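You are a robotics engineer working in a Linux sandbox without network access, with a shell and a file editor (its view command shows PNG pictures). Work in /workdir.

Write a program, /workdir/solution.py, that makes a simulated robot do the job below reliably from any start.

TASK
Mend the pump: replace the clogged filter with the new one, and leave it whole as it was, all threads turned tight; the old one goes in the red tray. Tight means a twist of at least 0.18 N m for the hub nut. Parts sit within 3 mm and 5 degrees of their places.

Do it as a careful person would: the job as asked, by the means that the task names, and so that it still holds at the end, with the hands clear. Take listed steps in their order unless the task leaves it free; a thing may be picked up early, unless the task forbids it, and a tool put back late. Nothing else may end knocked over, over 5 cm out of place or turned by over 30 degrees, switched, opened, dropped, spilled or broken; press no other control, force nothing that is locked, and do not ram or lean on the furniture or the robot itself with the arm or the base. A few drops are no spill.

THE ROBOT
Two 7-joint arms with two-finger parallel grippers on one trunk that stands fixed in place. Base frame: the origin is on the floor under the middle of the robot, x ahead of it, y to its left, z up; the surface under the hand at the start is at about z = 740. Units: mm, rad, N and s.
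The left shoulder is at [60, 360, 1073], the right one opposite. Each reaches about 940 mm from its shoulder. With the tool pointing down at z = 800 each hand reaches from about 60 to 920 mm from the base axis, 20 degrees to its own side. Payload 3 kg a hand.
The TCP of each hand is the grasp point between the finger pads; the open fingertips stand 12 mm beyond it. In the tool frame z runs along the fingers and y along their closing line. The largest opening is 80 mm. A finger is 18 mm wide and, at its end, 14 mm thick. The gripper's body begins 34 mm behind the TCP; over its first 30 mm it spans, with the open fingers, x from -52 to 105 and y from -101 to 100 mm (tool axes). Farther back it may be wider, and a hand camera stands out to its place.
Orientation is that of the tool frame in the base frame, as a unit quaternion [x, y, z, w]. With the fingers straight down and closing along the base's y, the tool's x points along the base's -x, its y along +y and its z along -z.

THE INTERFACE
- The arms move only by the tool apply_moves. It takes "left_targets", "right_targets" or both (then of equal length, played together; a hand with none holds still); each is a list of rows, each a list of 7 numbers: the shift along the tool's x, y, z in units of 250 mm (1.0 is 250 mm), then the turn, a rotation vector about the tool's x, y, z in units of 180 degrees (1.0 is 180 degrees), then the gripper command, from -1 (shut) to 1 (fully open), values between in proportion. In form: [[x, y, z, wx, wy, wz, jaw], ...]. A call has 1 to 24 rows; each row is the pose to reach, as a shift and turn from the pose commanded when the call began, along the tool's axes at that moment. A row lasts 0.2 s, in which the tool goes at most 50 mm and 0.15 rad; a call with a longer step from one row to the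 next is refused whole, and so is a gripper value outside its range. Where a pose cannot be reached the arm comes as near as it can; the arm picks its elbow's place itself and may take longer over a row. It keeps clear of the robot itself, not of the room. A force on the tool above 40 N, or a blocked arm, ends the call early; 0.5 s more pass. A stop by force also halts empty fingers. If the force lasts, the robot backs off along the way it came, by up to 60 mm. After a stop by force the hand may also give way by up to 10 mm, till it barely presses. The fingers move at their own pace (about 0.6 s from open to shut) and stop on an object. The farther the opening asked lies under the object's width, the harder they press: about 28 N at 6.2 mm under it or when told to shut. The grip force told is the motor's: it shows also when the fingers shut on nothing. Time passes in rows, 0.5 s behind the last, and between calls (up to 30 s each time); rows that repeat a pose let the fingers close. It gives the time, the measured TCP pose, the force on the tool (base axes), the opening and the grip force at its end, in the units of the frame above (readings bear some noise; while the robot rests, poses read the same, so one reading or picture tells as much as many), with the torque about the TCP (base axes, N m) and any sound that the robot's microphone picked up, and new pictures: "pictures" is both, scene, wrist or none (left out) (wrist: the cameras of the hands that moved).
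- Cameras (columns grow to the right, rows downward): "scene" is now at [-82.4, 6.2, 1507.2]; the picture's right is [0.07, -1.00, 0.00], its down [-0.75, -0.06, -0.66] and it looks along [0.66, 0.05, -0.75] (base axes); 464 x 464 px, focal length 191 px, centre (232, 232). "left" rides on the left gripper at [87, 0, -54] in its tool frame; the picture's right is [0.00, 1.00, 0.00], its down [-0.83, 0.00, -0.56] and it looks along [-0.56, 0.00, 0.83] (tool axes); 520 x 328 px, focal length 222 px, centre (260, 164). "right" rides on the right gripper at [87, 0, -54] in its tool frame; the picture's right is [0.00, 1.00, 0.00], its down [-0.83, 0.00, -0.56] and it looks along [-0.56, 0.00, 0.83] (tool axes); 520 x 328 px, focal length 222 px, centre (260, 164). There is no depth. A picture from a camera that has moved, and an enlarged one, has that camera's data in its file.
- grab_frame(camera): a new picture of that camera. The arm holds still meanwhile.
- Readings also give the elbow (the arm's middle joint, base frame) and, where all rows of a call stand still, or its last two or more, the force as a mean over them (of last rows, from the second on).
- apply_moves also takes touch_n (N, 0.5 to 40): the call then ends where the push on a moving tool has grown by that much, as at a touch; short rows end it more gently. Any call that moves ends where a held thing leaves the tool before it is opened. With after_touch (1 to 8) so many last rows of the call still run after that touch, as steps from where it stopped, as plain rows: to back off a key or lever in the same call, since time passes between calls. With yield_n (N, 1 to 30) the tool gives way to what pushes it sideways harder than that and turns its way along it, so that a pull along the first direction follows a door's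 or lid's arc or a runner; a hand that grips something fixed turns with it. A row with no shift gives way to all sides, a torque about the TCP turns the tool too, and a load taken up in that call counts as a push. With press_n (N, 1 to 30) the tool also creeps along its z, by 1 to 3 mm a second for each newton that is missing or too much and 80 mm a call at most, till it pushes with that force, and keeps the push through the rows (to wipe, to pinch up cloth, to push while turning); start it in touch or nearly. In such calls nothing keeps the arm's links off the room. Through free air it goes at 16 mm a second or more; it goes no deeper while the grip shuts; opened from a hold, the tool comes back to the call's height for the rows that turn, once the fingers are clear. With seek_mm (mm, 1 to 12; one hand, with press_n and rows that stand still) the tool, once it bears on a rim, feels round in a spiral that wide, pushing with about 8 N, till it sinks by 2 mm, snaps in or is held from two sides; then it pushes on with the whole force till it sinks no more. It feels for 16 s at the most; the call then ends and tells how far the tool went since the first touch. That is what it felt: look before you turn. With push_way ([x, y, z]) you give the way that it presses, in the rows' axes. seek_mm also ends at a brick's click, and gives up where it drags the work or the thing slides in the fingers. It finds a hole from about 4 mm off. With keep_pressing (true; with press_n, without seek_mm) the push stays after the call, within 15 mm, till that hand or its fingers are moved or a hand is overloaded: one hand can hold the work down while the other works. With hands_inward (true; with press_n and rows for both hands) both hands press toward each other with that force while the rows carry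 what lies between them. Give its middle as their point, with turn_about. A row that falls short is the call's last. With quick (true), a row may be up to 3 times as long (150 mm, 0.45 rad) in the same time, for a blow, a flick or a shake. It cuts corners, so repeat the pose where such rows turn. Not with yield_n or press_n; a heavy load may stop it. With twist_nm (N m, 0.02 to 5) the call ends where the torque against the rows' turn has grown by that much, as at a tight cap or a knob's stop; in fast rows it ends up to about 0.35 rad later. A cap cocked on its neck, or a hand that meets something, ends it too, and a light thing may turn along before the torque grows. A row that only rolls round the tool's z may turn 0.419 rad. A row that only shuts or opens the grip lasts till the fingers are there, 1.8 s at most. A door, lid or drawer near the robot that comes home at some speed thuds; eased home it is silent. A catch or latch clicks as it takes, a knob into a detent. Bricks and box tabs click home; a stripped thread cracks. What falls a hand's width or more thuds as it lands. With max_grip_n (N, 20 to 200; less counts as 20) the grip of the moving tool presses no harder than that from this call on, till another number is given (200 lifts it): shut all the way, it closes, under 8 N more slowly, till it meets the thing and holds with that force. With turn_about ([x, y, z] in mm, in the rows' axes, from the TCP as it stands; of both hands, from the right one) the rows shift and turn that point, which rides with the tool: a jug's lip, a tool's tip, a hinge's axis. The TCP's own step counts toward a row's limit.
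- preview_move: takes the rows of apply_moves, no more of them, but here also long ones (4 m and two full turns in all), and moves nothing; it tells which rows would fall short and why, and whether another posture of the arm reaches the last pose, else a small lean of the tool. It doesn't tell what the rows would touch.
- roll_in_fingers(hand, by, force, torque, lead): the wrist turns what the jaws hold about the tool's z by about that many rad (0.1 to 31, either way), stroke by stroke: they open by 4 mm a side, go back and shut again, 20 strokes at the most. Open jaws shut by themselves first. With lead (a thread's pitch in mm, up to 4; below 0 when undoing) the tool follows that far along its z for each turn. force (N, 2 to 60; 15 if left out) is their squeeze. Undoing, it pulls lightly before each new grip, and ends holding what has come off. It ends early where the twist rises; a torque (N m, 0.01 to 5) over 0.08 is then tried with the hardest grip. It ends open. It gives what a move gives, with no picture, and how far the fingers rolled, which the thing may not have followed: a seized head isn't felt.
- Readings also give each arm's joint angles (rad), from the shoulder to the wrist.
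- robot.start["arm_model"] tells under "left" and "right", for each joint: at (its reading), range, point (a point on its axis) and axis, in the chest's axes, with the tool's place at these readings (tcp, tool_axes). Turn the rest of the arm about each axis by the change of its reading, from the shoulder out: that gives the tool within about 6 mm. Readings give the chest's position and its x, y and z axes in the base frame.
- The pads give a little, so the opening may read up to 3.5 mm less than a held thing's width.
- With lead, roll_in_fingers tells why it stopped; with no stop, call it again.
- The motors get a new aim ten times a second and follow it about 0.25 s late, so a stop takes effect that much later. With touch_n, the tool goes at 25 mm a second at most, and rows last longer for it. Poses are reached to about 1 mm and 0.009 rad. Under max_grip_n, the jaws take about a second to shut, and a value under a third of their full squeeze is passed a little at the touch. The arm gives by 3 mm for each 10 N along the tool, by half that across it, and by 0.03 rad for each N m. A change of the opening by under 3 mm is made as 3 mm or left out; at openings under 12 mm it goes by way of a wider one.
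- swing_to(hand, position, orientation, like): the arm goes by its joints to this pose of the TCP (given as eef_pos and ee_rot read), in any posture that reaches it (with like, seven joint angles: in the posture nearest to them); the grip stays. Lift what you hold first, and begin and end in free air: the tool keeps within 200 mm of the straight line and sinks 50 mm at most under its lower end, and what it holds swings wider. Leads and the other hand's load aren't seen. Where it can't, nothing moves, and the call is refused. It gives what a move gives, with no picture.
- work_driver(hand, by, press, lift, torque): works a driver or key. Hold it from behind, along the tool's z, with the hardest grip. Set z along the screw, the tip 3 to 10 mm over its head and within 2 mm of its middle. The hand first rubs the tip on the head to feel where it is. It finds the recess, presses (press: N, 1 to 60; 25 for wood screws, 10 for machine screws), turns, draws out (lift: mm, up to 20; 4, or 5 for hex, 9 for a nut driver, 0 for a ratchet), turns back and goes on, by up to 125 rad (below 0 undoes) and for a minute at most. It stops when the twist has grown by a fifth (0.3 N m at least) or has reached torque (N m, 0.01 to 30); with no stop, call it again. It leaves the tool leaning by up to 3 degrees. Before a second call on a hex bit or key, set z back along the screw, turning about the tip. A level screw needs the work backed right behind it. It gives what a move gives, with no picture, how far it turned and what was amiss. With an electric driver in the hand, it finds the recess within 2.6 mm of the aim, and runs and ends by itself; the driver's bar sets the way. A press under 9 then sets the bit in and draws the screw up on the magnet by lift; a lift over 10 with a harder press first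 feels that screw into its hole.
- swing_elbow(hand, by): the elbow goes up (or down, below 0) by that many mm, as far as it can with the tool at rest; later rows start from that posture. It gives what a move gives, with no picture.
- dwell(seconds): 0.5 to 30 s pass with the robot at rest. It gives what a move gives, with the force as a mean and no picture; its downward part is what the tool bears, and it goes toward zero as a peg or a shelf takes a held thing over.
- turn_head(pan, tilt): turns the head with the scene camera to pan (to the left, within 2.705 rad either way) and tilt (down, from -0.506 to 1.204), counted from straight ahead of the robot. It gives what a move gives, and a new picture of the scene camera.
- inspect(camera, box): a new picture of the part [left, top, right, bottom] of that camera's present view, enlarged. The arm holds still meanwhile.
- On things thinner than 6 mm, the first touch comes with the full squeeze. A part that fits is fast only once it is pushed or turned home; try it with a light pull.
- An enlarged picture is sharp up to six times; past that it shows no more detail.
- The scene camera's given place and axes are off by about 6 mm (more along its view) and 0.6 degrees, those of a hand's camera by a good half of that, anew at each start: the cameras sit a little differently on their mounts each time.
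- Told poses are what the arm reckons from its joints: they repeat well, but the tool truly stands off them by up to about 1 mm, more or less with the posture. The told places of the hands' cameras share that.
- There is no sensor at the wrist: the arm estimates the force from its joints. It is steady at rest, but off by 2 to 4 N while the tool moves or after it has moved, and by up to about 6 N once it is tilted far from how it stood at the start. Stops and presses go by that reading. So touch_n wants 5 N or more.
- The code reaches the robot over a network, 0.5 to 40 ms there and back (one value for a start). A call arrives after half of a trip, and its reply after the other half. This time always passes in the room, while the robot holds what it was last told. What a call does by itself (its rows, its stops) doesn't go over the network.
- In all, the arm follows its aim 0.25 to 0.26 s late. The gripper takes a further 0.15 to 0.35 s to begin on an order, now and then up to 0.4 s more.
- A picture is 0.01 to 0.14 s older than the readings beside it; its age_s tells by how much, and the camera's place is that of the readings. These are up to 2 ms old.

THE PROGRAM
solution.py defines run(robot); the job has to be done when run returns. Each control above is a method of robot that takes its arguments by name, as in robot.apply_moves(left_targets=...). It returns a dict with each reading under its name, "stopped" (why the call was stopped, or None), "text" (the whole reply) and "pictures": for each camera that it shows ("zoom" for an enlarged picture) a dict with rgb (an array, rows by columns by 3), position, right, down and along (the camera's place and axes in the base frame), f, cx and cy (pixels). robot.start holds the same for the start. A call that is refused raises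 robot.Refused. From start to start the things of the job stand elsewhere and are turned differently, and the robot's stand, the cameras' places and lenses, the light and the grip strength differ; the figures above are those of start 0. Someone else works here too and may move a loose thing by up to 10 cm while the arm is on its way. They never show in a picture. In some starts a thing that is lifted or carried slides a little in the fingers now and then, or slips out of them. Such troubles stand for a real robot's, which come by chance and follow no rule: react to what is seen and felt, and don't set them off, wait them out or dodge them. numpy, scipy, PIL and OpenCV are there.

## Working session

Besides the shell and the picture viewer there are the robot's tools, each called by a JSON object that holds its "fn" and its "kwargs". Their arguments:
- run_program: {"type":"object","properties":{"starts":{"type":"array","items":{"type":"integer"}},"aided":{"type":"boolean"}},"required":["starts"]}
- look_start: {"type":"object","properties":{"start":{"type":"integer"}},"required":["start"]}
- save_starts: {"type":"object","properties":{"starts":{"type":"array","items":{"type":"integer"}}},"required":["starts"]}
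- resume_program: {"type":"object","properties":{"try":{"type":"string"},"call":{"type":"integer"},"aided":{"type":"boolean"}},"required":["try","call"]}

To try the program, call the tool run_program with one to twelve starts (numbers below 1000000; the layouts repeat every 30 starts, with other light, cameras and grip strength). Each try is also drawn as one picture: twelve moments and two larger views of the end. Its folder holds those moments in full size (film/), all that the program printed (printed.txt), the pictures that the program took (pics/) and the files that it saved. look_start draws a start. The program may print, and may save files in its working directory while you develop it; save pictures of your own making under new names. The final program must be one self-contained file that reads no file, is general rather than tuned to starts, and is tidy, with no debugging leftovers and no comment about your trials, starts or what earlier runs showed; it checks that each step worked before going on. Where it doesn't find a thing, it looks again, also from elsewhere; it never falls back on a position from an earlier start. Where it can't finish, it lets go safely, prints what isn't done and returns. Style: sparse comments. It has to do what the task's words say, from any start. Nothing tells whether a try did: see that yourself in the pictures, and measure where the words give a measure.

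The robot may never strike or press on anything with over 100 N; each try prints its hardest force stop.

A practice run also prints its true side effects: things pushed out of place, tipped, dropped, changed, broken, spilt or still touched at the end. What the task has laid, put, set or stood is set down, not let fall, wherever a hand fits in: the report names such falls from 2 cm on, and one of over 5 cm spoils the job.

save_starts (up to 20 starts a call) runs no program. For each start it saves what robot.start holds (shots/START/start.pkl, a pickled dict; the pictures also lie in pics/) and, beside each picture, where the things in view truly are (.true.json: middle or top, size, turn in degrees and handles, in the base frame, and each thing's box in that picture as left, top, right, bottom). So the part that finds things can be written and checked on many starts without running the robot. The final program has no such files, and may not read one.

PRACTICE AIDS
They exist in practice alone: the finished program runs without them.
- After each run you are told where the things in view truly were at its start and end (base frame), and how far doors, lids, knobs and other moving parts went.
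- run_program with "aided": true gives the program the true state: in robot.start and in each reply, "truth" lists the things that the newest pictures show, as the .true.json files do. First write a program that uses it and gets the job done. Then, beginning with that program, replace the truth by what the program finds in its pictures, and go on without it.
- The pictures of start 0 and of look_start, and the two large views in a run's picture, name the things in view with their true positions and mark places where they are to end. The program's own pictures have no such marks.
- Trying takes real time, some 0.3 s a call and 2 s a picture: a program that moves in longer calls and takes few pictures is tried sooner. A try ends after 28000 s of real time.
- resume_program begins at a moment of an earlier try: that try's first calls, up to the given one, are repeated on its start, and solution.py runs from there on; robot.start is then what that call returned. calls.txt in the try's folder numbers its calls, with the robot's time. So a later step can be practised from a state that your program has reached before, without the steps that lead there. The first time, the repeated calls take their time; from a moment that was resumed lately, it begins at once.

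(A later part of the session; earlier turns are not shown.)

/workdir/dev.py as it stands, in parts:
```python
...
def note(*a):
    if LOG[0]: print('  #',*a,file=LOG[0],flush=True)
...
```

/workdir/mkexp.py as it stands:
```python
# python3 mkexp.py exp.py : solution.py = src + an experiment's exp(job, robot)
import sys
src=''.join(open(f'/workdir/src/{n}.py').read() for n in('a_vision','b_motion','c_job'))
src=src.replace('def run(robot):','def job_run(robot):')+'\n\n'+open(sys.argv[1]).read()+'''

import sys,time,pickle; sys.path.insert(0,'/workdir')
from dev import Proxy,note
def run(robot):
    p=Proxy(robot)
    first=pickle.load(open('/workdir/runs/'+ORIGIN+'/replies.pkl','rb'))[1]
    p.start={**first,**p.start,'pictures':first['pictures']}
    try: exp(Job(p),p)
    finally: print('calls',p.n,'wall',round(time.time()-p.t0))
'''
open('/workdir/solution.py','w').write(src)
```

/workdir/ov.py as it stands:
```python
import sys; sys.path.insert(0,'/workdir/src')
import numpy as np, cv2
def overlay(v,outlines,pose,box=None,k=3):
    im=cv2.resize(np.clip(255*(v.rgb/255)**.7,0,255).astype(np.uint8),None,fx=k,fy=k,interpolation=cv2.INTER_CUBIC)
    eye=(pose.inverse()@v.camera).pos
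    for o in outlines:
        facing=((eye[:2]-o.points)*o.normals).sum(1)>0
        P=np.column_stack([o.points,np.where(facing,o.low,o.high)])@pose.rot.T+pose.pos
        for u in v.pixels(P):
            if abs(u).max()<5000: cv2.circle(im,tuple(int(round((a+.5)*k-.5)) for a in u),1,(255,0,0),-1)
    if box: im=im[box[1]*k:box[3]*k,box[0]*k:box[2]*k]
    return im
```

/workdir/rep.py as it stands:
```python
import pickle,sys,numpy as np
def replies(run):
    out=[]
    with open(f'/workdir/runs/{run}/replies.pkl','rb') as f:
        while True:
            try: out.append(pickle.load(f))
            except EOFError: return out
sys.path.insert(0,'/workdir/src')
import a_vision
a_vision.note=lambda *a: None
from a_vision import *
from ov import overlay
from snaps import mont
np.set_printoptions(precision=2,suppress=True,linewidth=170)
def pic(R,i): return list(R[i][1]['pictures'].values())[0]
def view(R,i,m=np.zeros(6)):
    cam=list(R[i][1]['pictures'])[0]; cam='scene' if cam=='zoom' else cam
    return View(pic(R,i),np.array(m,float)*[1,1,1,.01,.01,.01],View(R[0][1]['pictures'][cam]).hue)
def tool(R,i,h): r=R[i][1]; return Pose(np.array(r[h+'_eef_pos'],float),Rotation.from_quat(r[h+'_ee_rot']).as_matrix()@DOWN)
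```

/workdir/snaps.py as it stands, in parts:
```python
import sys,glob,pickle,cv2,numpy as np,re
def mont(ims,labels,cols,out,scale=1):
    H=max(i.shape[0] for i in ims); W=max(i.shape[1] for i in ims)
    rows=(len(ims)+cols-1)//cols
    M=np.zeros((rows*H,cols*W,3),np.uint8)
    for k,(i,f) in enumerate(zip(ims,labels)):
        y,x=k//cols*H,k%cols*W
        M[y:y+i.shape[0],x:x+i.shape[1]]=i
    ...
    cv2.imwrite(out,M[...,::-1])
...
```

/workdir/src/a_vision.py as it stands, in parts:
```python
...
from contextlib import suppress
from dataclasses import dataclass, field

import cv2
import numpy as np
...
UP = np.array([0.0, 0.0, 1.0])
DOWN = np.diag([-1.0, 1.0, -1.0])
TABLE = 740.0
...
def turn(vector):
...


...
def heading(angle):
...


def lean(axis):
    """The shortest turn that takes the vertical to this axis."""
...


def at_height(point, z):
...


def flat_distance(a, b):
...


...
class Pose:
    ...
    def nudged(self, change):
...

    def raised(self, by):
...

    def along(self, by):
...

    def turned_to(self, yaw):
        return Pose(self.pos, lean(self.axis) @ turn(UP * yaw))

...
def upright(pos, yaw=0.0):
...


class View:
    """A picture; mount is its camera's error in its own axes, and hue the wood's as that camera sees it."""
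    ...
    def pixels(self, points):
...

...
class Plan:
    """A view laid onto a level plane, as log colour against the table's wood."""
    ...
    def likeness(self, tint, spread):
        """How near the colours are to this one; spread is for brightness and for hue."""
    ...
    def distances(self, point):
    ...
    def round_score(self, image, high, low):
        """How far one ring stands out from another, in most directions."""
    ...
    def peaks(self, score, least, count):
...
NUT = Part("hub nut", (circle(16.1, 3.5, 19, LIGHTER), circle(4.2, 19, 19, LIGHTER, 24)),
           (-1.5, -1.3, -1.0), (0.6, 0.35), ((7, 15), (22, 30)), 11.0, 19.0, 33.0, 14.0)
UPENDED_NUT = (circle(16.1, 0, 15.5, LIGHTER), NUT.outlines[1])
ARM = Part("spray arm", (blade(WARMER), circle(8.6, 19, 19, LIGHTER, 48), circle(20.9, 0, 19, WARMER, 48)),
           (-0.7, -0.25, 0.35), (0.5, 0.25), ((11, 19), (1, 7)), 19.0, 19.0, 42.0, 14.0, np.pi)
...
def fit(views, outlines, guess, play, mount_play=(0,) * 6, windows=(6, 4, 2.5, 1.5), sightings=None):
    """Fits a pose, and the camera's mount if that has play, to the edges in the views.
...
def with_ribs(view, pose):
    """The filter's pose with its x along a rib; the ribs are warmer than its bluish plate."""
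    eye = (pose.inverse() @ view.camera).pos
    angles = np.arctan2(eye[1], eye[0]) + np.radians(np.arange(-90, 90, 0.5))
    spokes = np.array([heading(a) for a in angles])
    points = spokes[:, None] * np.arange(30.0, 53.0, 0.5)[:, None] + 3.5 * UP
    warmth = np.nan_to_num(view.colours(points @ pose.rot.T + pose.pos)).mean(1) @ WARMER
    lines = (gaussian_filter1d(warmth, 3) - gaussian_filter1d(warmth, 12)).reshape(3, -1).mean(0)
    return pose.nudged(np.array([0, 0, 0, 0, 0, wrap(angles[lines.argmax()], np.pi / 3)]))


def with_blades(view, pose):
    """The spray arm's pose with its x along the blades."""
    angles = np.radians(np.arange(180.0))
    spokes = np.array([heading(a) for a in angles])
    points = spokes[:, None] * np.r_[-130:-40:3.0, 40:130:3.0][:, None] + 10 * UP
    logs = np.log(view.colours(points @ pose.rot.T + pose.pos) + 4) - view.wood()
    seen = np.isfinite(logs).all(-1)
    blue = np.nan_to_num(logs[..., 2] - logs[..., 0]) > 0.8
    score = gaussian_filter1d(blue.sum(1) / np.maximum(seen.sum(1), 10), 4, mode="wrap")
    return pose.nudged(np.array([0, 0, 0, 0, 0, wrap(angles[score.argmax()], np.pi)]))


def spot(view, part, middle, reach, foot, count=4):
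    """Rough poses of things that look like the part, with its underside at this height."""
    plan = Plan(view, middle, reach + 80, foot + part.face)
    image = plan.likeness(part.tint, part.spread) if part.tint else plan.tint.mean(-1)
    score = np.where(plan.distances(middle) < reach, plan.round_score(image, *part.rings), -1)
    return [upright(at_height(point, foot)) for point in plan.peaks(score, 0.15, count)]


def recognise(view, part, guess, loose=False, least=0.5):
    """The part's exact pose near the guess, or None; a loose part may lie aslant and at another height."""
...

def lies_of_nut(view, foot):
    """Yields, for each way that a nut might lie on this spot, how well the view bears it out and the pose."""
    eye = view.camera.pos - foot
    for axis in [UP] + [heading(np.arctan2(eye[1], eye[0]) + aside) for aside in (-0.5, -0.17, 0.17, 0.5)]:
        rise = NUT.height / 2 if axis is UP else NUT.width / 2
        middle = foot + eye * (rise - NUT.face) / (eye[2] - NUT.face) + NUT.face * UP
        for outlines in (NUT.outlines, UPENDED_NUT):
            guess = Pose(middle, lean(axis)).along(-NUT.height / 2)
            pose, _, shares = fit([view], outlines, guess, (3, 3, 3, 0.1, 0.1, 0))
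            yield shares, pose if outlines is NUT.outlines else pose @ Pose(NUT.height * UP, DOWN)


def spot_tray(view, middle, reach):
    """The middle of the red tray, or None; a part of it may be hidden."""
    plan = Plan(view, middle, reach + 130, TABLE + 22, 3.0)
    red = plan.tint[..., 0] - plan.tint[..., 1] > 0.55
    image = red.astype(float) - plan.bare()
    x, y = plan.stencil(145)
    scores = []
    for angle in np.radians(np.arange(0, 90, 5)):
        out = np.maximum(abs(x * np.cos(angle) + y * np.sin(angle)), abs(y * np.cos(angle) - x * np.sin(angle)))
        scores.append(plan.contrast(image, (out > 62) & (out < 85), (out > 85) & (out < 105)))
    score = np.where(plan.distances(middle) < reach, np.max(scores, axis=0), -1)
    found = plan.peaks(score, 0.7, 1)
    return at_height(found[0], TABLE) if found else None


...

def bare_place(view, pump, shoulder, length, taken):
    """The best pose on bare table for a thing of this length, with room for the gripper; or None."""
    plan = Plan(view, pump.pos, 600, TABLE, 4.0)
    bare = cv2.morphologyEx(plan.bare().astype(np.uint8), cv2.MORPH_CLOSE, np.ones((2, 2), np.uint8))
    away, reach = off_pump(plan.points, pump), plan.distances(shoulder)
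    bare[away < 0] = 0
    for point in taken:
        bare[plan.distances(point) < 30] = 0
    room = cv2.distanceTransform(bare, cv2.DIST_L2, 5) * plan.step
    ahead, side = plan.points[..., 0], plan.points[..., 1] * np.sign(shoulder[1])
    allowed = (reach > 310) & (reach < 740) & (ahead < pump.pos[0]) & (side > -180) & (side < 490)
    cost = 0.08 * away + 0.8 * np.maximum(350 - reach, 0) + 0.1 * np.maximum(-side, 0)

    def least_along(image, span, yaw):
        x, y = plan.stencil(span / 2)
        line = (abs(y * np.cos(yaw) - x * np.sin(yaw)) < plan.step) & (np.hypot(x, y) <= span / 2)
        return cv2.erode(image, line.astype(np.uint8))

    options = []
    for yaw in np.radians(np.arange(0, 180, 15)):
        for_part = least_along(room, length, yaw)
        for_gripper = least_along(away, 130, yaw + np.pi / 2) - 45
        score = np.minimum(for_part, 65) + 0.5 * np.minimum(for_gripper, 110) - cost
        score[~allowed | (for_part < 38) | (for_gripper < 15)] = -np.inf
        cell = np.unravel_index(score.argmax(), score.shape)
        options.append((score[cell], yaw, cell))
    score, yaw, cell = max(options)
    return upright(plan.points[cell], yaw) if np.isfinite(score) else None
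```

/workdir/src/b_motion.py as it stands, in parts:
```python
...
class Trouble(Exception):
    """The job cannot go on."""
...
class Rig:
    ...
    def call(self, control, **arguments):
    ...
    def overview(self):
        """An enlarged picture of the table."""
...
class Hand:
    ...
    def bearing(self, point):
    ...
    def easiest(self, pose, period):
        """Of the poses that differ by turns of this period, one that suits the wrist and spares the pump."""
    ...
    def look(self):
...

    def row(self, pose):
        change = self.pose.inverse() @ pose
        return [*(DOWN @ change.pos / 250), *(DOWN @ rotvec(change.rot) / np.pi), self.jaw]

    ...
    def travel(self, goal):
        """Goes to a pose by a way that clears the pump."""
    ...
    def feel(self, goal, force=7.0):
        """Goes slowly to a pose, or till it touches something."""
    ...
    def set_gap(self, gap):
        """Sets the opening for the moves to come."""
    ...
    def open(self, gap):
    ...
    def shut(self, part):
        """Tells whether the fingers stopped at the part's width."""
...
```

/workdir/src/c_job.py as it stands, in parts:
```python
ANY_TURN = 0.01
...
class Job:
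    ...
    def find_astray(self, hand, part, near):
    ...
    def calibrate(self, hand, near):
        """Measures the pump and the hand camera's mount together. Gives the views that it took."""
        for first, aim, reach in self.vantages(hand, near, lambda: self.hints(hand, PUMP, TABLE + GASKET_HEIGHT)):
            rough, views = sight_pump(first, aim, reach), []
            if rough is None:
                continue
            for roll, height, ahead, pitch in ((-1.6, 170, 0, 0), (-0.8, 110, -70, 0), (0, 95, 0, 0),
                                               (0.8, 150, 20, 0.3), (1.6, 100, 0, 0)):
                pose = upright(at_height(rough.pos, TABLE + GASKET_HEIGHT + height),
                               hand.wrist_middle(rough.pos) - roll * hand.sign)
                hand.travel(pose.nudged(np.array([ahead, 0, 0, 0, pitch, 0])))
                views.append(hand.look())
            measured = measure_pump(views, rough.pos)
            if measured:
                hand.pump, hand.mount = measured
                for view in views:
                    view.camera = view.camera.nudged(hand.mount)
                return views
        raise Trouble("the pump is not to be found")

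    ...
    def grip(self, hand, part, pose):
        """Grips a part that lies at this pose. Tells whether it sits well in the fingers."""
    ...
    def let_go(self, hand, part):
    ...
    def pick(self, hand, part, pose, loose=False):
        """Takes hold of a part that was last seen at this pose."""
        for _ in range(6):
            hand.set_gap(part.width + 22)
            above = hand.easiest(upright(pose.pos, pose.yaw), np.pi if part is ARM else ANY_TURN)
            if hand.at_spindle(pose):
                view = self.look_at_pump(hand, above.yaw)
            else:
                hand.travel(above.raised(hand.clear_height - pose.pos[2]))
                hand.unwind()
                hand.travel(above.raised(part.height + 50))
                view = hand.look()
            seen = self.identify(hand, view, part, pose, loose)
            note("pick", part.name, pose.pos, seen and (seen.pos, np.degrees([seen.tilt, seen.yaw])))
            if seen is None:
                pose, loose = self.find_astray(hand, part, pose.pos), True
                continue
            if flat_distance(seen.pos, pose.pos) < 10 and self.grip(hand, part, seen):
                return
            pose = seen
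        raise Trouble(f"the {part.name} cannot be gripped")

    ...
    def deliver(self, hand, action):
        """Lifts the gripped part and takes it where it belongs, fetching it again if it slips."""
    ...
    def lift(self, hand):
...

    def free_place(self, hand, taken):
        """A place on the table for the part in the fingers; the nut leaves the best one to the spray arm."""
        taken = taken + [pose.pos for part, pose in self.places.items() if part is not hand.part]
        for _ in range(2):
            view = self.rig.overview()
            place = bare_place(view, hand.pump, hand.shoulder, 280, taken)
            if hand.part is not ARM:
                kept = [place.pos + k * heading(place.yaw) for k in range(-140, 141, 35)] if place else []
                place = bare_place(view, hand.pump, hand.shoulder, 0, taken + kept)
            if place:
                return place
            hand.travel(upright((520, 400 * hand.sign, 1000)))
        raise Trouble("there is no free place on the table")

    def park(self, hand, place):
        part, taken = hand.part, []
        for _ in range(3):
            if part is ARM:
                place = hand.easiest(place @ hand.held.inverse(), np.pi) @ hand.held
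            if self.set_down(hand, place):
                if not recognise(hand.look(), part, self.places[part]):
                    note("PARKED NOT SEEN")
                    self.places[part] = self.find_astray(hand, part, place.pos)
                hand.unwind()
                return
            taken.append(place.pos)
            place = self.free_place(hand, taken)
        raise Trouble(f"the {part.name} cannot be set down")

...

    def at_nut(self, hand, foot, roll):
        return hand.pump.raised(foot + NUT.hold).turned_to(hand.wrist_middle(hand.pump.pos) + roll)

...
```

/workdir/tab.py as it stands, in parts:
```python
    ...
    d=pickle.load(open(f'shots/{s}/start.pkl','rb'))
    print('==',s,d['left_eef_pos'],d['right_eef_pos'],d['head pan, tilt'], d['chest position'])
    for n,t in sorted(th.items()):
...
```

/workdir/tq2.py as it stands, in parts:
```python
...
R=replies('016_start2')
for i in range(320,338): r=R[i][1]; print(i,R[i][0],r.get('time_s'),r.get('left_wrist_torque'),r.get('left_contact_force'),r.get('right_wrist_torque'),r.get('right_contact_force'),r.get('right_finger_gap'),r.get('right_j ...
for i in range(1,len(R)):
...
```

View /workdir/pics/m.png

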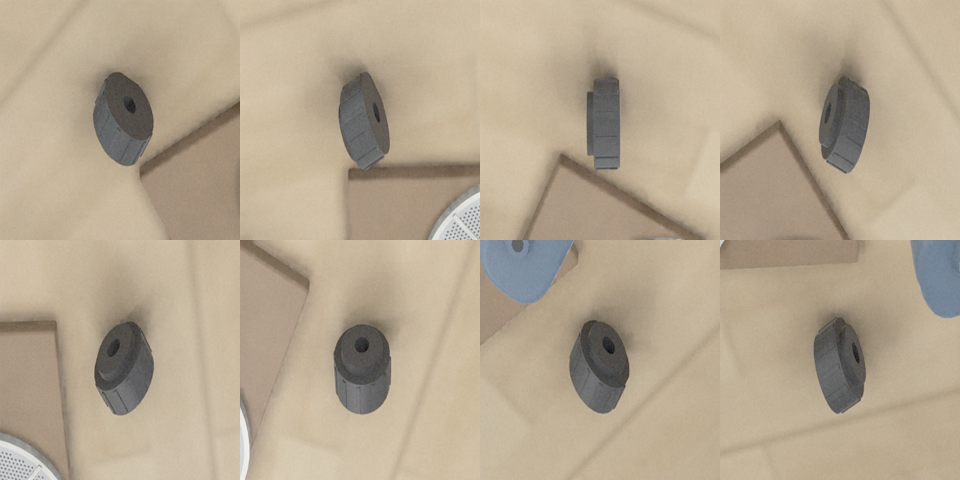

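```bash
cd /workdir; python3 - <<'E'
p='src/a_vision.py'; s=open(p).read()
a=s.index('def lies_of_nut'); b=s.index('def spot_tray')
s=s[:a]+'''def lie_of_nut(view, foot):
    """The pose of a nut that stands at this point on either face, or lies with a face to the camera; or None."""
    eye = view.camera.pos - foot - NUT.face * UP
    fits = []
    for axis in [UP] + [heading(np.arctan2(eye[1], eye[0]) + aside) for aside in (-0.5, -0.17, 0.17, 0.5)]:
        rise = (NUT.height if axis is UP else NUT.width) / 2
        guess = Pose(foot + NUT.face * UP + eye * (rise - NUT.face) / eye[2], lean(axis)).along(-NUT.height / 2)
        for outlines, flip in ((NUT.outlines, upright((0, 0, 0))), (UPENDED_NUT, Pose(NUT.height * UP, DOWN))):
            pose, _, shares = fit([view], outlines, guess, (3, 3, 3, 0.1, 0.1, 0))
            fits.append((shares.min(), pose @ flip))
    quality, pose = max(fits, key=lambda entry: entry[0])
    note("lie", round(quality, 2), pose.pos, round(np.degrees(pose.tilt)), np.sort([entry[0] for entry in fits])[::-1][:6])
    return pose if quality > 0.62 else None


'''+s[b:]
s=s.replace('''def bare_place(view, pump, shoulder, length, taken):
    """The best pose on bare table for a thing of this length, with room for the gripper; or None."""''','''def bare_place(view, pump, shoulder, length, margin, taken):
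    """The best pose on bare table for a thing of this length, with about this margin round it; or None."""''')
s=s.replace("score = np.minimum(for_part, 65) + ","score = np.minimum(for_part, margin) + ").replace("(for_part < 38)","(for_part < 0.58 * margin)")
open(p,'w').write(s)

p='src/b_motion.py'; s=open(p).read()
s=s.replace('''    def row(self, pose):''','''    def close_up(self, view, point):
        """An enlarged picture of what lies round this point of the present view."""
        size = np.array(view.rgb.shape[1::-1])
        middle = np.clip(view.pixels(point), 40, size - 40)
        box = [int(edge) for edge in (*(middle - 40), *(middle + 40))]
        return View(self.rig.call("inspect", camera=self.side, box=box)["pictures"]["zoom"], self.mount, self.hue)

    def row(self, pose):''')
open(p,'w').write(s)

p='src/c_job.py'; s=open(p).read()
s=s.replace('''                return pose
        return recognise(view, part, guess, loose)

''','''                return pose
        if part is not NUT or not loose:
            return recognise(view, part, guess, loose)
        if guess.pos[2] < TABLE + 30:
            return self.examine_nut(hand, at_height(guess.pos, TABLE + 2))
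        return recognise(view, part, guess, loose) and self.examine_nut(hand, guess.pos)

    def examine_nut(self, hand, foot):
        """Looks closely, from several sides, at what may be the hub nut. Gives its pose, however it lies; or None."""
        if foot[0] > hand.pump.pos[0] + 130 or flat_distance(foot, hand.shoulder) > 790:
            return None
        for roll in (0.0, 0.8, 1.6, -0.8):
            yaw = hand.bearing(foot) - roll * hand.sign
            hand.travel(upright(at_height(foot - 90 * heading(yaw), hand.clear_height), yaw))
            view = hand.look()
            for blob in spot(view, NUT, foot, 35, foot[2], 1):
                pose = lie_of_nut(hand.close_up(view, blob.raised(NUT.face).pos), blob.pos)
                if pose:
                    return pose
        return None

''')
s=s.replace('''                continue
            if flat_distance(seen.pos, pose.pos) < 10 and self.grip(hand, part, seen):
                return
            pose = seen
''','''            elif seen.tilt > 1:
                pose = self.tip_nut(hand, seen)
            elif flat_distance(seen.pos, pose.pos) < 10 and self.grip(hand, part, seen):
                return
            else:
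                pose = seen
''')
s=s.replace('''        """Takes hold of a part that was last seen at this pose."""
        for _ in range(6):''','''        """Takes hold of a part that was last seen at this pose."""
        for _ in range(8):''')
a=s.index('    def free_place'); b=s.index('    def park(')
s=s[:a]+'''    def free_place(self, hand, taken, roomy=False):
        """A place on the table for the part in the fingers; the nut leaves the best one to the spray arm."""
        taken = taken + [pose.pos for part, pose in self.places.items() if part is not hand.part]
        for _ in range(2):
            search = partial(bare_place, self.rig.overview(), hand.pump, hand.shoulder)
            place = search(0, 130, taken) if roomy else search(280, 65, taken)
            if hand.part is not ARM and not roomy:
                kept = [place.pos + k * heading(place.yaw) for k in range(-140, 141, 35)] if place else []
                place = search(0, 65, taken + kept)
            if place:
                return place
            hand.travel(upright((520, 400 * hand.sign, 1000)))
        raise Trouble("there is no free place on the table")

'''+s[b:]
s=s.replace('''    def at_nut(self, hand, foot, roll):''','''    def tip_nut(self, hand, pose):
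        """Sets a toppled nut down with the hand leaning, so that it tips a quarter turn. Gives about where."""
        middle = pose.along(NUT.height / 2).pos
        if pose.tilt < 2.4:
            grasp = upright(middle, np.arctan2(-pose.axis[1], -pose.axis[0])).along(6)
        else:
            grasp = hand.easiest(upright(middle), ANY_TURN).pitched(-0.35).along(7)
        hand.set_gap(NUT.width + 22)
        hand.travel(grasp.along(35))
        hand.feel(grasp)
        if hand.shut(NUT):
            hand.part, hand.held = NUT, upright(-23 * UP)
            with suppress(Slip):
                self.lift(hand)
                place = upright(self.free_place(hand, [], True).pos, np.pi)
                hand.travel(place.raised(hand.clear_height - TABLE))
                hand.travel(place.raised(50).pitched(0.87))
                hand.feel(place.raised(17).pitched(0.87))
        place = upright(at_height(hand.pose.pos, TABLE))
        self.let_go(hand, NUT)
        return place

    def at_nut(self, hand, foot, roll):''')
s=s.replace("hand.travel(pose.nudged(np.array([ahead, 0, 0, 0, pitch, 0])))","hand.travel(pose.nudged(np.array([ahead, 0, 0, 0, pitch, 0])))")
open(p,'w').write(s)
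p='src/a_vision.py'; s=open(p).read()
s=s.replace('''    def turned_to(self, yaw):''','''    def pitched(self, by):
        return Pose(self.pos, self.rot @ turn((0, by, 0)))

    def turned_to(self, yaw):''')
s=s.replace("from dataclasses import dataclass, field\n","from dataclasses import dataclass, field\nfrom functools import partial\n")
open(p,'w').write(s)
E
sed -n '/def pick(self/,/cannot be gripped/p' src/c_job.py
cat > e1.py <<'E'
ORIGIN='020_start21'
def exp(job,robot):
    h=job.right; h.pump=upright((634.59,-62.14,800.99),np.radians(-76.7)); h.mount=np.array([1.38,1.85,4.29,.0031,-.0034,.0014])
    pose=job.find_astray(h,NUT,h.pose.pos)
    note('FOUND',pose.pos,pose.axis)
    # the wrong way round first, to get it upended
    wrong=pose@Pose(NUT.height*UP,DOWN)
    at=job.tip_nut(h,wrong)
    job.pick(h,NUT,at,True)
    place=job.free_place(h,[])
    job.deliver(h,lambda:job.park(h,place))
E
python3 mkexp.py e1.py
```

```text
    def pick(self, hand, part, pose, loose=False):
        """Takes hold of a part that was last seen at this pose."""
        for _ in range(8):
            hand.set_gap(part.width + 22)
            above = hand.easiest(upright(pose.pos, pose.yaw), np.pi if part is ARM else ANY_TURN)
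            if hand.at_spindle(pose):
                view = self.look_at_pump(hand, above.yaw)
            else:
                hand.travel(above.raised(hand.clear_height - pose.pos[2]))
                hand.unwind()
                hand.travel(above.raised(part.height + 50))
                view = hand.look()
            seen = self.identify(hand, view, part, pose, loose)
            note("pick", part.name, pose.pos, seen and (seen.pos, np.degrees([seen.tilt, seen.yaw])))
            if seen is None:
                pose, loose = self.find_astray(hand, part, pose.pos), True
            elif seen.tilt > 1:
                pose = self.tip_nut(hand, seen)
            elif flat_distance(seen.pos, pose.pos) < 10 and self.grip(hand, part, seen):
                return
            else:
                pose = seen
        raise Trouble(f"the {part.name} cannot be gripped")
```

{"fn": "resume_program", "kwargs": {"try": "020_start21", "call": 72, "aided": true}}

```text
start 21: the program crashed; ended at 294 s after 130 calls; force stops 0; side effects: none; picture: runs/023_start21/film.png
truly, at the start (base frame, mm): dishwasher pump middle [639.0, -81.0, 801.0], turned -77.0 degrees; new filter middle [628.0, 212.0, 763.0], turned 154.0 degrees; blue spray arm middle [635.0, -63.0, 838.0], turned -77.0 degrees; hub nut middle [635.0, -63.0, 857.0], turned -77.0 degrees; clogged filter middle [635.0, -63.0, 809.0], turned -77.0 degrees; dwp scrap top [541.0, -353.0, 744.0], turned -95.0 degrees; spare part board middle [636.0, 171.0, 744.0], turned -101.0 degrees; red tray middle [541.0, -353.0, 752.0], turned -95.0 degrees
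truly, at the end (base frame, mm): dishwasher pump middle [639.0, -81.0, 801.0], turned -77.0 degrees; new filter middle [628.0, 212.0, 763.0], turned 154.0 degrees; blue spray arm middle [635.0, -62.0, 838.0], turned -77.0 degrees; hub nut middle [377.0, -207.0, 755.0], turned -91.0 degrees; clogged filter middle [635.0, -62.0, 810.0], turned -77.0 degrees; dwp scrap top [541.0, -353.0, 744.0], turned -95.0 degrees; red tray middle [541.0, -353.0, 752.0], turned -95.0 degrees; spare part board middle [636.0, 171.0, 744.0], turned -101.0 degrees; kitchen scale middle [620.0, 755.0, 889.0], turned 90.0 degrees
calls 130 wall 178
Traceback (most recent call last):
  File "solution.py", line 1283, in run
    try: exp(Job(p),p)
         ~~~^^^^^^^^^^
  File "solution.py", line 1272, in exp
    job.pick(h,NUT,at,True)
    ~~~~~~~~^^^^^^^^^^^^^^^
  File "solution.py", line 910, in pick
    pose, loose = self.find_astray(hand, part, pose.pos), True
                  ~~~~~~~~~~~~~~~~^^^^^^^^^^^^^^^^^^^^^^
  File "solution.py", line 791, in find_astray
    return self.find(hand, part, near, TABLE + np.arange(3.0, 130.0, 14.0), True)
           ~~~~~~~~~^^^^^^^^^^^^^^^^^^^^^^^^^^^^^^^^^^^^^^^^^^^^^^^^^^^^^^^^^^^^^
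  File "solution.py", line 784, in find
    pose = self.identify(hand, view, part, guess, loose)
  File "solution.py", line 758, in identify
    return self.examine_nut(hand, at_height(guess.pos, TABLE + 2))
           ~~~~~~~~~~~~~~~~^^^^^^^^^^^^^^^^^^^^^^^^^^^^^^^^^^^^^^^
  File "solution.py", line 767, in examine_nut
    hand.travel(upright(at_height(foot - 90 * heading(yaw), hand.clear_height), yaw))
    ~~~~~~~~~~~^^^^^^^^^^^^^^^^^^^^^^^^^^^^^^^^^^^^^^^^^^^^^^^^^^^^^^^^^^^^^^^^^^^^^^
  File "solution.py", line 664, in travel
    self.go(goal, 15.0 if goal.pos[2] < clear - 5 else 45.0)
    ~~~~~~~^^^^^^^^^^^^^^^^^^^^^^^^^^^^^^^^^^^^^^^^^^^^^^^^^
  File "solution.py", line 650, in go
    if self.move(goal, step):
       ~~~~~~~~~^^^^^^^^^^^^
  File "solution.py", line 641, in move
    if not self.play([self.row(pose) for pose in (poses if last else poses[:18])], **options):
           ~~~~~~~~~^^^^^^^^^^^^^^^^^^^^^^^^^^^^^^^^^^^^^^^^^^^^^^^^^^^^^^^^^^^^^^^^^^^^^^^^^
  File "solution.py", line 621, in play
    raise Trouble("a pose is out of reach")
<run_path>.Trouble: a pose is out of reach
```

```bash
cd /workdir; grep -v -E "grab_frame|inspect" runs/023_start21/log.txt | sed 's/array//g; s/  */ /g; s/q3,7 [-0-9.]* [-0-9.]* //; s/Tz [-0-9.]* //' | cut -c1-170 | head -n 90
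```

```text
 TRUE P[639,-81,801] y-77 t0 f740 F[628,212,763] y154 t0 f748 A[635,-62,838] y-77 t0 f828 N[510,130,755] y19 t90 f734 O[635,-62,810] y-77 t0 f794 B[636,171,744] y-101 t0 
1 128.3 vantages>travel>go r 5 [406.4, -23.7, 899.9] F [0.0, 1.2, -0.2] g 80.0 
3 130.0 vantages>travel>go r 4 [365.8, -62.7, 1000.0] F [1.3, 1.0, 1.3] g 80.0 
5 132.2 examine_nut>travel>go r 6 [195.2, -117.4, 889.3] F [0.3, 1.7, 0.3] g 80.0 
 # lie 0.21 [225.05 -29.16 743.09] 1 [0.21 0.19 0.18 0.17 0.15 0.15]
8 134.4 examine_nut>travel>go r 7 [265.1, -123.2, 889.2] F [0.0, 0.2, -0.2] g 80.0 
10 136.4 examine_nut>travel>go r 7 [317.8, -79.5, 888.9] F [0.7, -1.0, 0.6] g 80.0 
12 140.9 examine_nut>travel>go r 19 [150.8, -61.6, 887.9] F [-0.3, 0.3, 0.5] g 80.0 
 # lie 0.1 [206.67 -27.86 742.5 ] 1 [0.1 0.04 0.04 0.04 0. 0. ]
15 143.4 examine_nut>travel>go r 9 [498.0, -94.0, 889.7] F [0.6, 0.7, 1.5] g 80.0 
 # lie 0.15 [562.59 -77.6 758.15] 89 [0.15 0.12 0.08 0.08 0.07 0.07]
18 145.6 examine_nut>travel>go r 7 [553.7, -135.7, 888.9] F [0.2, 1.6, -0.6] g 80.0 
 TRUE L[927,78,873] y-88 t0 f740
20 147.7 examine_nut>travel>go r 7 [623.3, -123.1, 889.0] F [0.2, 0.6, -0.1] g 80.0 
 # lie 0.31 [582.96 -38.15 760.84] 178 [0.31 0.28 0.26 0.26 0.26 0.24]
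23 152.3 examine_nut>travel>go r 19 [486.2, -26.1, 889.4] F [0.9, 1.1, 0.1] g 80.0 
 # lie 0.17 [568.4 -31.62 760.11] 90 [0.17 0.12 0.11 0.11 0.08 0.08]
26 154.9 examine_nut>travel>go r 9 [436.1, 54.3, 889.1] F [0.9, -0.4, 2.0] g 80.0 
 # lie 0.28 [509.69 141.22 758. ] 89 [0.28 0.25 0.25 0.21 0.21 0.17]
29 157.1 examine_nut>travel>go r 7 [501.3, 30.2, 888.4] F [1.0, 2.4, 1.8] g 80.0 
 # lie 0.96 [513.57 120.3 756.81] 89 [0.96 0.96 0.17 0.12 0.12 0.08]
 # FOUND [513.57 120.3 756.81] [-0.3 0.95 0.01]
32 158.7 tip_nut>travel>go r 4 [510.7, 129.2, 888.8] F [2.4, -0.1, -0.7] g 55.0 
33 160.8 tip_nut>travel>go r 8 [510.9, 130.2, 798.2] F [1.0, 0.9, -0.7] g 55.0 
34 165.0 exp>tip_nut>feel r 18 {'touch_n': 7.0} [511.5, 128.9, 763.1] F [-0.9, 0.4, 0.5] g 55.0 
35 166.8 exp>tip_nut>shut r 1 [511.5, 128.9, 763.1] F [-1.0, 0.4, 0.5] g 29.6 
 TRUE N[511,130,755] y18 t90 f734
36 168.2 tip_nut>lift>go r 4 [511.0, 128.6, 783.1] F [-0.2, 0.0, -1.8] g 29.6 
 TRUE N[510,130,775] y18 t90 f754
37 169.2 tip_nut>free_place>overview r turn_head {'pan': 0.0, 'tilt': 0.85} [511.1, 128.6, 783.0] F [-0.3, 0.0, -1.7] g 29.6 
 TRUE N[511,130,775] y18 t90 f754
39 170.7 tip_nut>travel>go r 4 [511.6, 129.2, 899.7] F [-0.7, 1.0, -0.9] g 29.6 
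 TRUE N[511,131,892] y18 t90 f870
40 173.5 tip_nut>travel>go r 11 [358.3, 102.2, 900.8] F [1.3, 1.5, -0.5] g 29.6 
 TRUE N[357,102,893] y90 t90 f871
41 175.6 tip_nut>travel>go r 8 [359.5, 101.8, 899.6] F [-1.3, 0.5, -0.3] g 29.6 
 TRUE N[364,102,893] y107 t140 f872
42 178.0 tip_nut>travel>go r 9 [358.3, 101.8, 789.5] F [-1.3, 0.0, 0.6] g 29.6 
 TRUE N[363,102,783] y107 t140 f762
43 181.4 exp>tip_nut>feel r 16 {'touch_n': 7.0} [358.3, 101.7, 763.6] F [1.9, 1.1, -0.8] g 29.6 stopped in row 15 (right hand): the force on the tool change
 TRUE N[363,101,757] y108 t140 f736
44 182.6 exp>tip_nut>feel r 5 {'touch_n': 7.0} [358.3, 101.5, 763.6] F [1.6, 1.3, -0.8] g 29.6 stopped in row 3 (right hand): the force on the tool changed
45 183.8 tip_nut>let_go>open r 1 [358.3, 101.5, 763.5] F [1.2, 1.6, -1.3] g 48.8 
 TRUE N[353,96,749] y116 t180 f740
46 184.9 tip_nut>let_go>go r 3 [324.3, 102.0, 791.8] F [-0.5, 0.7, 1.0] g 48.8 
47 186.3 pick>travel>go r 4 [324.3, 101.7, 889.0] F [-0.4, 0.9, -1.1] g 54.7 
48 191.0 pick>travel>go r 21 [358.6, 102.2, 889.2] F [1.3, 0.4, -0.5] g 54.7 
49 192.4 pick>unwind>go r 4 [358.1, 101.6, 949.8] F [0.5, -0.6, 0.4] g 54.7 
50 196.4 exp>pick>unwind r swing_to {'hand': 'right', 'position': [358.1, 101.6, 949.8], 'orientation': [-0.477, 0.879, 0.0, 0.0], 'like': [0.9973812800511056, 0.27777154
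 # unwind [-1.15, -0.517, 2.138, 2.183, 0.644, 0.773, -0.744] [1.011, 0.161, -0.016, 2.201, 0.01, 0.777, -0.003]
51 197.8 pick>travel>go r 4 [358.2, 100.7, 888.6] F [-0.2, 2.1, 1.2] g 54.7 
52 199.7 pick>travel>go r 7 [358.8, 102.4, 809.1] F [-0.9, 1.2, 0.5] g 54.7 
54 200.9 examine_nut>travel>go r 3 [358.5, 101.7, 888.9] F [1.4, 2.3, 1.2] g 54.7 
55 202.2 examine_nut>travel>go r 4 [309.4, 26.0, 889.2] F [-0.4, 1.9, 1.2] g 54.7 
 # lie 0.99 [351.81 95.02 760.12] 179 [0.99 0.17 0.12 0.12 0.12 0.08]
 # pick hub nut [358.3 101.5 740. ] (([351.81, 95.02, 760.12]), ([178.66, 131.09]))
58 204.2 tip_nut>travel>go r 6 [347.9, 81.3, 888.7] F [-1.5, 0.4, 0.0] g 54.7 
59 206.4 tip_nut>travel>go r 8 [346.9, 81.3, 790.1] F [0.9, 2.2, 0.6] g 54.7 
60 210.3 pick>tip_nut>feel r 17 {'touch_n': 7.0} [351.5, 92.3, 756.8] F [-0.6, 1.9, 2.3] g 54.7 
61 212.0 pick>tip_nut>shut r 1 [351.4, 91.5, 757.5] F [0.1, 0.3, 1.0] g 32.0 
 TRUE N[353,96,750] y116 t180 f741
62 213.3 tip_nut>lift>go r 4 [351.6, 91.9, 776.7] F [0.7, 0.6, -0.3] g 32.0 
 TRUE N[353,96,769] y116 t180 f760
64 214.9 tip_nut>travel>go r 4 [351.3, 91.7, 900.5] F [0.4, 0.2, 0.2] g 32.0 
 TRUE N[353,96,893] y116 t180 f884
65 218.9 tip_nut>travel>go r 17 [375.0, -202.6, 899.5] F [2.4, 0.3, 0.6] g 32.0 
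 TRUE N[374,-203,891] y-137 t160 f874
66 221.5 tip_nut>travel>go r 8 [375.0, -201.9, 900.0] F [-1.1, 2.8, 0.6] g 32.0 
 TRUE N[382,-202,894] y-110 t110 f869
67 223.8 tip_nut>travel>go r 9 [374.2, -202.0, 790.2] F [-0.7, 1.2, -1.2] g 32.0 
 TRUE N[381,-202,784] y-111 t110 f759
68 227.2 pick>tip_nut>feel r 17 {'touch_n': 7.0} [374.2, -201.6, 764.6] F [-0.5, 1.3, 0.0] g 32.0 stopped in row 14 (right hand): the force on the tool change
 TRUE N[381,-202,759] y-111 t110 f734
69 228.2 pick>tip_nut>feel r 5 {'touch_n': 7.0} [374.0, -201.8, 764.6] F [-2.0, 2.1, -1.1] g 32.0 stopped in row 2 (right hand): the force on the tool changed
 TRUE N[381,-202,759] y-112 t110 f734
70 229.4 tip_nut>let_go>open r 1 [374.0, -201.8, 764.6] F [-1.9, 1.9, -1.0] g 49.0 
 TRUE N[377,-207,755] y-91 t90 f734
71 230.5 tip_nut>let_go>go r 3 [340.0, -201.8, 793.9] F [-0.7, 3.1, 0.9] g 49.0 
72 231.9 pick>travel>go r 4 [339.5, -201.2, 888.9] F [0.4, 0.4, 2.8] g 55.0 
73 236.0 pick>travel>go r 18 [366.0, -201.8, 888.9] F [1.3, 0.1, 0.3] g 55.0 
74 238.0 pick>travel>go r 7 [373.6, -202.3, 888.8] F [0.6, 0.3, 0.7] g 55.0 
75 239.9 pick>travel>go r 7 [374.8, -201.4, 808.7] F [0.4, 2.1, 1.8] g 55.0 
77 241.9 examine_nut>travel>go r 3 [375.5, -200.7, 889.6] F [0.3, -0.3, -0.6] g 55.0 
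78 246.0 examine_nut>travel>go r 4 [293.2, -242.1, 889.3] F [1.5, -0.4, 1.7] g 55.0 
 # lie 0.21 [ 373.63 -216.66 756.51] 92 [0.21 0.17 0.12 0.12 0.08 0.04]
81 248.2 examine_nut>travel>go r 7 [347.4, -288.4, 888.9] F [0.5, 1.6, 3.0] g 55.0 
 # lie 0.21 [ 382.36 -200.16 759.18] 88 [0.21 0.17 0.17 0.17 0.17 0.12]
84 251.2 examine_nut>travel>go r 7 [416.0, -280.9, 889.0] F [1.0, 0.6, 0.8] g 55.0 
 # lie 0.38 [ 376.03 -204.99 742.13] 2 [0.38 0.29 0.26 0.21 0.21 0.18]
87 255.8 examine_nut>travel>go r 19 [288.6, -172.8, 888.6] F [1.2, -0.2, 0.8] g 55.0 
```

```bash
cd /workdir; python3 - <<'E'
from rep import *
from PIL import Image
R=replies('023_start21'); ims=[]
for i in (79,80,82,83,85,86,88,89):
    ims.append((255*(pic(R,i)['rgb']/255.)**.6).astype(np.uint8))
Image.fromarray(np.vstack([np.hstack(ims[k:k+2]) for k in range(0,8,2)])).resize((832,1050)).save('pics/m.png')
E
grep -v -E "grab_frame|inspect" runs/023_start21/log.txt | sed 's/array//g; s/  */ /g; s/Tz [-0-9.]* //' | cut -c1-220 | tail -n 6
```

```text
 # lie 0.29 [ 379.23 -221.36 758.4 ] 92 [0.29 0.25 0.22 0.22 0.17 0.12]
124 287.9 examine_nut>travel>go r 7 [421.7, -287.6, 889.1] q3,7 1.489 -2.681 F [-0.2, 0.9, 0.4] g 80.0 
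 # lie 0.33 [ 376.53 -205.04 741.99] 3 [0.33 0.24 0.21 0.21 0.21 0.21]
127 292.5 examine_nut>travel>go r 19 [294.7, -177.0, 888.7] q3,7 1.44 0.127 F [0.5, -0.6, 0.4] g 80.0 
 # lie 0.25 [ 386.36 -208.8 759.37] 176 [0.25 0.21 0.17 0.15 0.14 0.08]
130 294.1 examine_nut>travel>go r 9 [261.7, -199.6, 889.9] q3,7 1.494 -0.136 F [0.1, 0.0, 1.5] g 80.0 right hand out of reach, approached as far as the arm can=row 3 (row 3: joint 2, 4 at its end (1 is at the shoulder); 
```

View /workdir/pics/m.png

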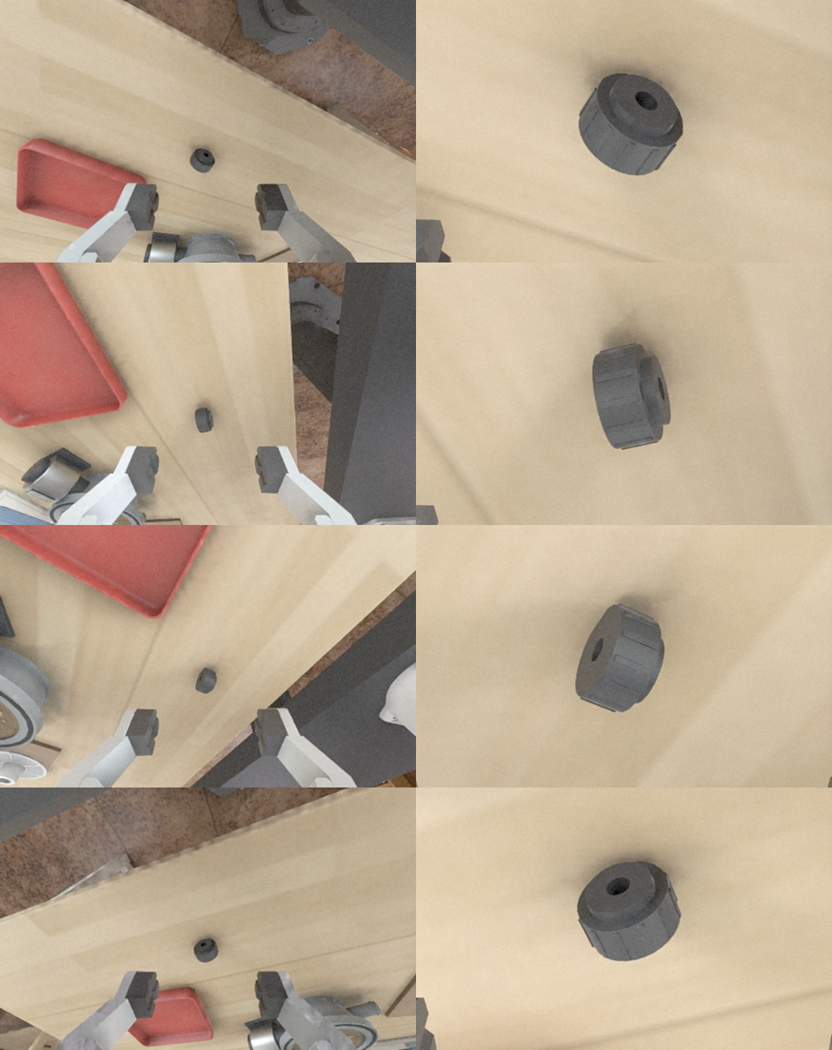

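```bash
cd /workdir; python3 - <<'E'
p='src/a_vision.py'; s=open(p).read()
a=s.index('def lie_of_nut'); b=s.index('def spot_tray')
s=s[:a]+'''def lie_of_nut(view, foot):
    """The pose of a nut that stands near this point on either face, or lies with a face to the camera; or None."""
    fits = []
    toward = np.arctan2(*(view.camera.pos - foot)[1::-1])
    for rise, axes in ((NUT.height, [UP]), (NUT.width, [heading(toward + a) for a in (-0.6, -0.3, 0, 0.3, 0.6)])):
        plan = Plan(view, foot, 40, foot[2] + rise / 2, 1.0)
        dark = (plan.tint.mean(-1) < -0.8) & (plan.distances(foot) < 40)
        middle = plan.points[dark].mean(0) if dark.any() else foot
        for axis in axes:
            guess = Pose(middle, lean(axis)).along(-NUT.height / 2)
            for outlines, flip in ((NUT.outlines, upright((0, 0, 0))), (UPENDED_NUT, Pose(NUT.height * UP, DOWN))):
                pose, _, shares = fit([view], outlines, guess, (3, 3, 3, 0.1, 0.1, 0))
                fits.append((shares.min(), pose @ flip))
    quality, pose = max(fits, key=lambda entry: entry[0])
    note("lie", round(quality, 2), pose.pos, round(np.degrees(pose.tilt)), np.sort([entry[0] for entry in fits])[::-1][:6])
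    return pose if quality > 0.62 else None


'''+s[b:]
open(p,'w').write(s)
E
cat > tn.py <<'E'
import sys,time
from rep import *
M=np.array([1.38,1.85,4.29,.0031,-.0034,.0014]); hue=View(replies('020_start21')[0][1]['pictures']['right']).hue
last=[]
a_vision.note=lambda *a: last.append(a)
for run in sys.argv[1:]:
  R=replies(run)
  for i,(n,r) in enumerate(R):
    if n=='inspect' and R[i-1][0]=='grab_frame' and r['pictures']['zoom']['rgb'].shape[0]==328:
        t=[t for t in R[i-1][1]['truth'] if t['name']=='hub nut']
        if not t: continue
        t=t[0]; c=np.array(t['centre'])
        w=View(pic(R,i-1),M,hue); v=View(pic(R,i),M,hue)
        if np.abs(v.pixels(c)-[260,164]).max()>130: continue
        b=spot(w,NUT,c,35,TABLE+2,1)
        if not b: print(i,'no blob'); continue
        p=lie_of_nut(v,b[0].pos); e=v.camera.pos-c
        print(i,'tilt',t['tilt'],'from %.0f'%np.degrees(np.arctan2(e[1],e[0])),'blob',(b[0].pos-c)[:2],last[-1][4][:4],p and f"{p.along(9.5).pos-c} t{np.degrees(p.tilt):.0f} a{np.degrees(np.arctan2(p.axis[1],p.axis[0])):.0f}")
E
python3 tn.py 022_start21 023_start21
```

```text
3 tilt 90 from 138 blob [ 3. -1.] [0.83 0.79 0.25 0.21] [-0.84  1.57  1.4 ] t91 a108
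6 tilt 90 from 168 blob [3. 1.] [0.29 0.24 0.21 0.21] None
9 tilt 90 from -163 blob [3. 3.] [0.25 0.21 0.19 0.19] None
12 tilt 90 from -133 blob [1. 5.] [0.33 0.32 0.29 0.25] None
15 tilt 90 from -103 blob [-1.  9.] [0.86 0.85 0.21 0.21] [-0.57 -1.57  2.24] t90 a109
18 tilt 90 from -73 blob [-3.  7.] [1.   1.   0.96 0.17] [ 0.7  -1.88  2.38] t89 a106
21 tilt 90 from -44 blob [-3.  5.] [0.89 0.85 0.25 0.21] [ 1.32 -0.84  1.64] t90 a111
24 tilt 90 from -14 blob [-3.  1.] [0.29 0.21 0.21 0.17] None
28 tilt 90 from -134 blob [3. 5.] [0.29 0.29 0.26 0.25] None
31 tilt 90 from -91 blob [-1.  7.] [0.96 0.96 0.92 0.25] [ 0.64 -1.22  2.47] t89 a109
57 tilt 180 from -123 blob [-3. -5.] [0.99 0.21 0.21 0.17] [-1.49 -1.51  2.05] t178 a-116
80 tilt 90 from -156 blob [9. 1.] [0.97 0.9  0.29 0.25] [-1.16 -1.06  2.07] t90 a0
83 tilt 90 from -109 blob [1. 3.] [0.21 0.21 0.17 0.17] None
86 tilt 90 from -62 blob [-1.  1.] [0.25 0.21 0.21 0.17] None
89 tilt 90 from 159 blob [11. -3.] [0.99 0.97 0.86 0.29] [-1.4   0.91  2.43] t90 a1
94 tilt 90 from -155 blob [9. 3.] [0.9  0.86 0.25 0.21] [-1.36 -0.49  2.07] t90 a1
97 tilt 90 from -108 blob [1. 3.] [0.25 0.21 0.17 0.17] None
100 tilt 90 from -62 blob [-1.  3.] [0.33 0.29 0.21 0.17] None
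103 tilt 90 from 159 blob [ 9. -3.] [0.96 0.94 0.75 0.17] [-1.25  0.92  2.39] t90 a1
106 tilt 90 from -155 blob [9. 3.] [0.92 0.88 0.21 0.21] [-1.18 -0.38  2.26] t90 a0
109 tilt 90 from -110 blob [1. 3.] [0.29 0.21 0.17 0.17] None
112 tilt 90 from -64 blob [-3.  1.] [0.33 0.21 0.17 0.14] None
115 tilt 90 from 160 blob [11. -3.] [0.99 0.97 0.88 0.17] [-0.8   0.63  2.03] t89 a-1
120 tilt 90 from -154 blob [9. 3.] [0.89 0.88 0.25 0.25] [-1.21 -0.49  2.15] t90 a1
123 tilt 90 from -108 blob [1. 3.] [0.33 0.21 0.21 0.21] None
126 tilt 90 from -62 blob [-1.  1.] [0.33 0.25 0.21 0.21] None
129 tilt 90 from 159 blob [ 9. -3.] [0.99 0.97 0.75 0.29] [-1.09  0.8   2.37] t90 a1
```

```bash
cd /workdir; cat > tn2.py <<'E'
import sys
from rep import *
M=np.array([1.38,1.85,4.29,.0031,-.0034,.0014]); 
T,F=[],[]
for run,org in [('020_start21',)*2,('021_start21','020_start21'),('023_start21','020_start21'),('019_start15',)*2,('020_start29',)*2,('020_start22',)*2]:
  R=replies(run); hue=View(replies(org)[0][1]['pictures']['right']).hue
  for i,(n,r) in enumerate(R):
    if n=='grab_frame' and 'right' in r['pictures'] and r['right_eef_pos'][2]>880 and r['right_finger_gap']>45:
        t=[t for t in r['truth'] if t['name']=='hub nut']; c=np.array(t[0]['centre']) if t else None
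        v=View(pic(R,i),M if '21' in run[-2:] else np.zeros(6),hue); mid=np.array(r['right_eef_pos'])
        plan=Plan(v,mid,280,TABLE+11); sc=np.where(plan.distances(mid)<200,plan.round_score(plan.likeness(NUT.tint,NUT.spread),*NUT.rings),-1)
        for p in plan.peaks(sc,.15,4):
            s=sc[plan.distances(p)<.1].max()
            (T if c is not None and flat_distance(p,c)<20 and c[2]<770 else F).append((round(float(s),2),int(p[0]),int(p[1])))
print('true',sorted(T)[:12],len(T)); print('false',sorted(F)[::-1][:14],len(F))
E
python3 tn2.py
```

```text
Traceback (most recent call last):
  File "/workdir/tn2.py", line 8, in <module>
    if n=='grab_frame' and 'right' in r['pictures'] and r['right_eef_pos'][2]>880 and r['right_finger_gap']>45:
                                                        ~^^^^^^^^^^^^^^^^^
KeyError: 'right_eef_pos'
```

```bash
cd /workdir; python3 - <<'E'
s=open('tn2.py').read()
s=s.replace("  for i,(n,r) in enumerate(R):\n","  r={}\n  for i,(n,q) in enumerate(R):\n    r.update(q)\n")
open('tn2.py','w').write(s)
E
python3 tn2.py
```

```text
true [(0.19, 496, 116), (0.22, 498, 118), (0.58, 506, 130), (0.61, 378, -201), (0.62, 379, -201), (0.62, 514, 140), (0.62, 516, 142), (0.63, 375, -201), (0.63, 381, -203), (0.63, 381, -202), (0.64, 375, -203), (0.64, 510, 131)] 35
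false [(0.61, 877, 44), (0.58, 478, -130), (0.57, 659, 233), (0.56, 802, -168), (0.56, 487, -260), (0.55, 667, -94), (0.55, 658, 216), (0.55, 487, 108), (0.55, 313, 220), (0.54, 684, -202), (0.54, 670, 47), (0.54, 408, -326), (0.54, 237, -36), (0.53, 672, 48)] 312
```

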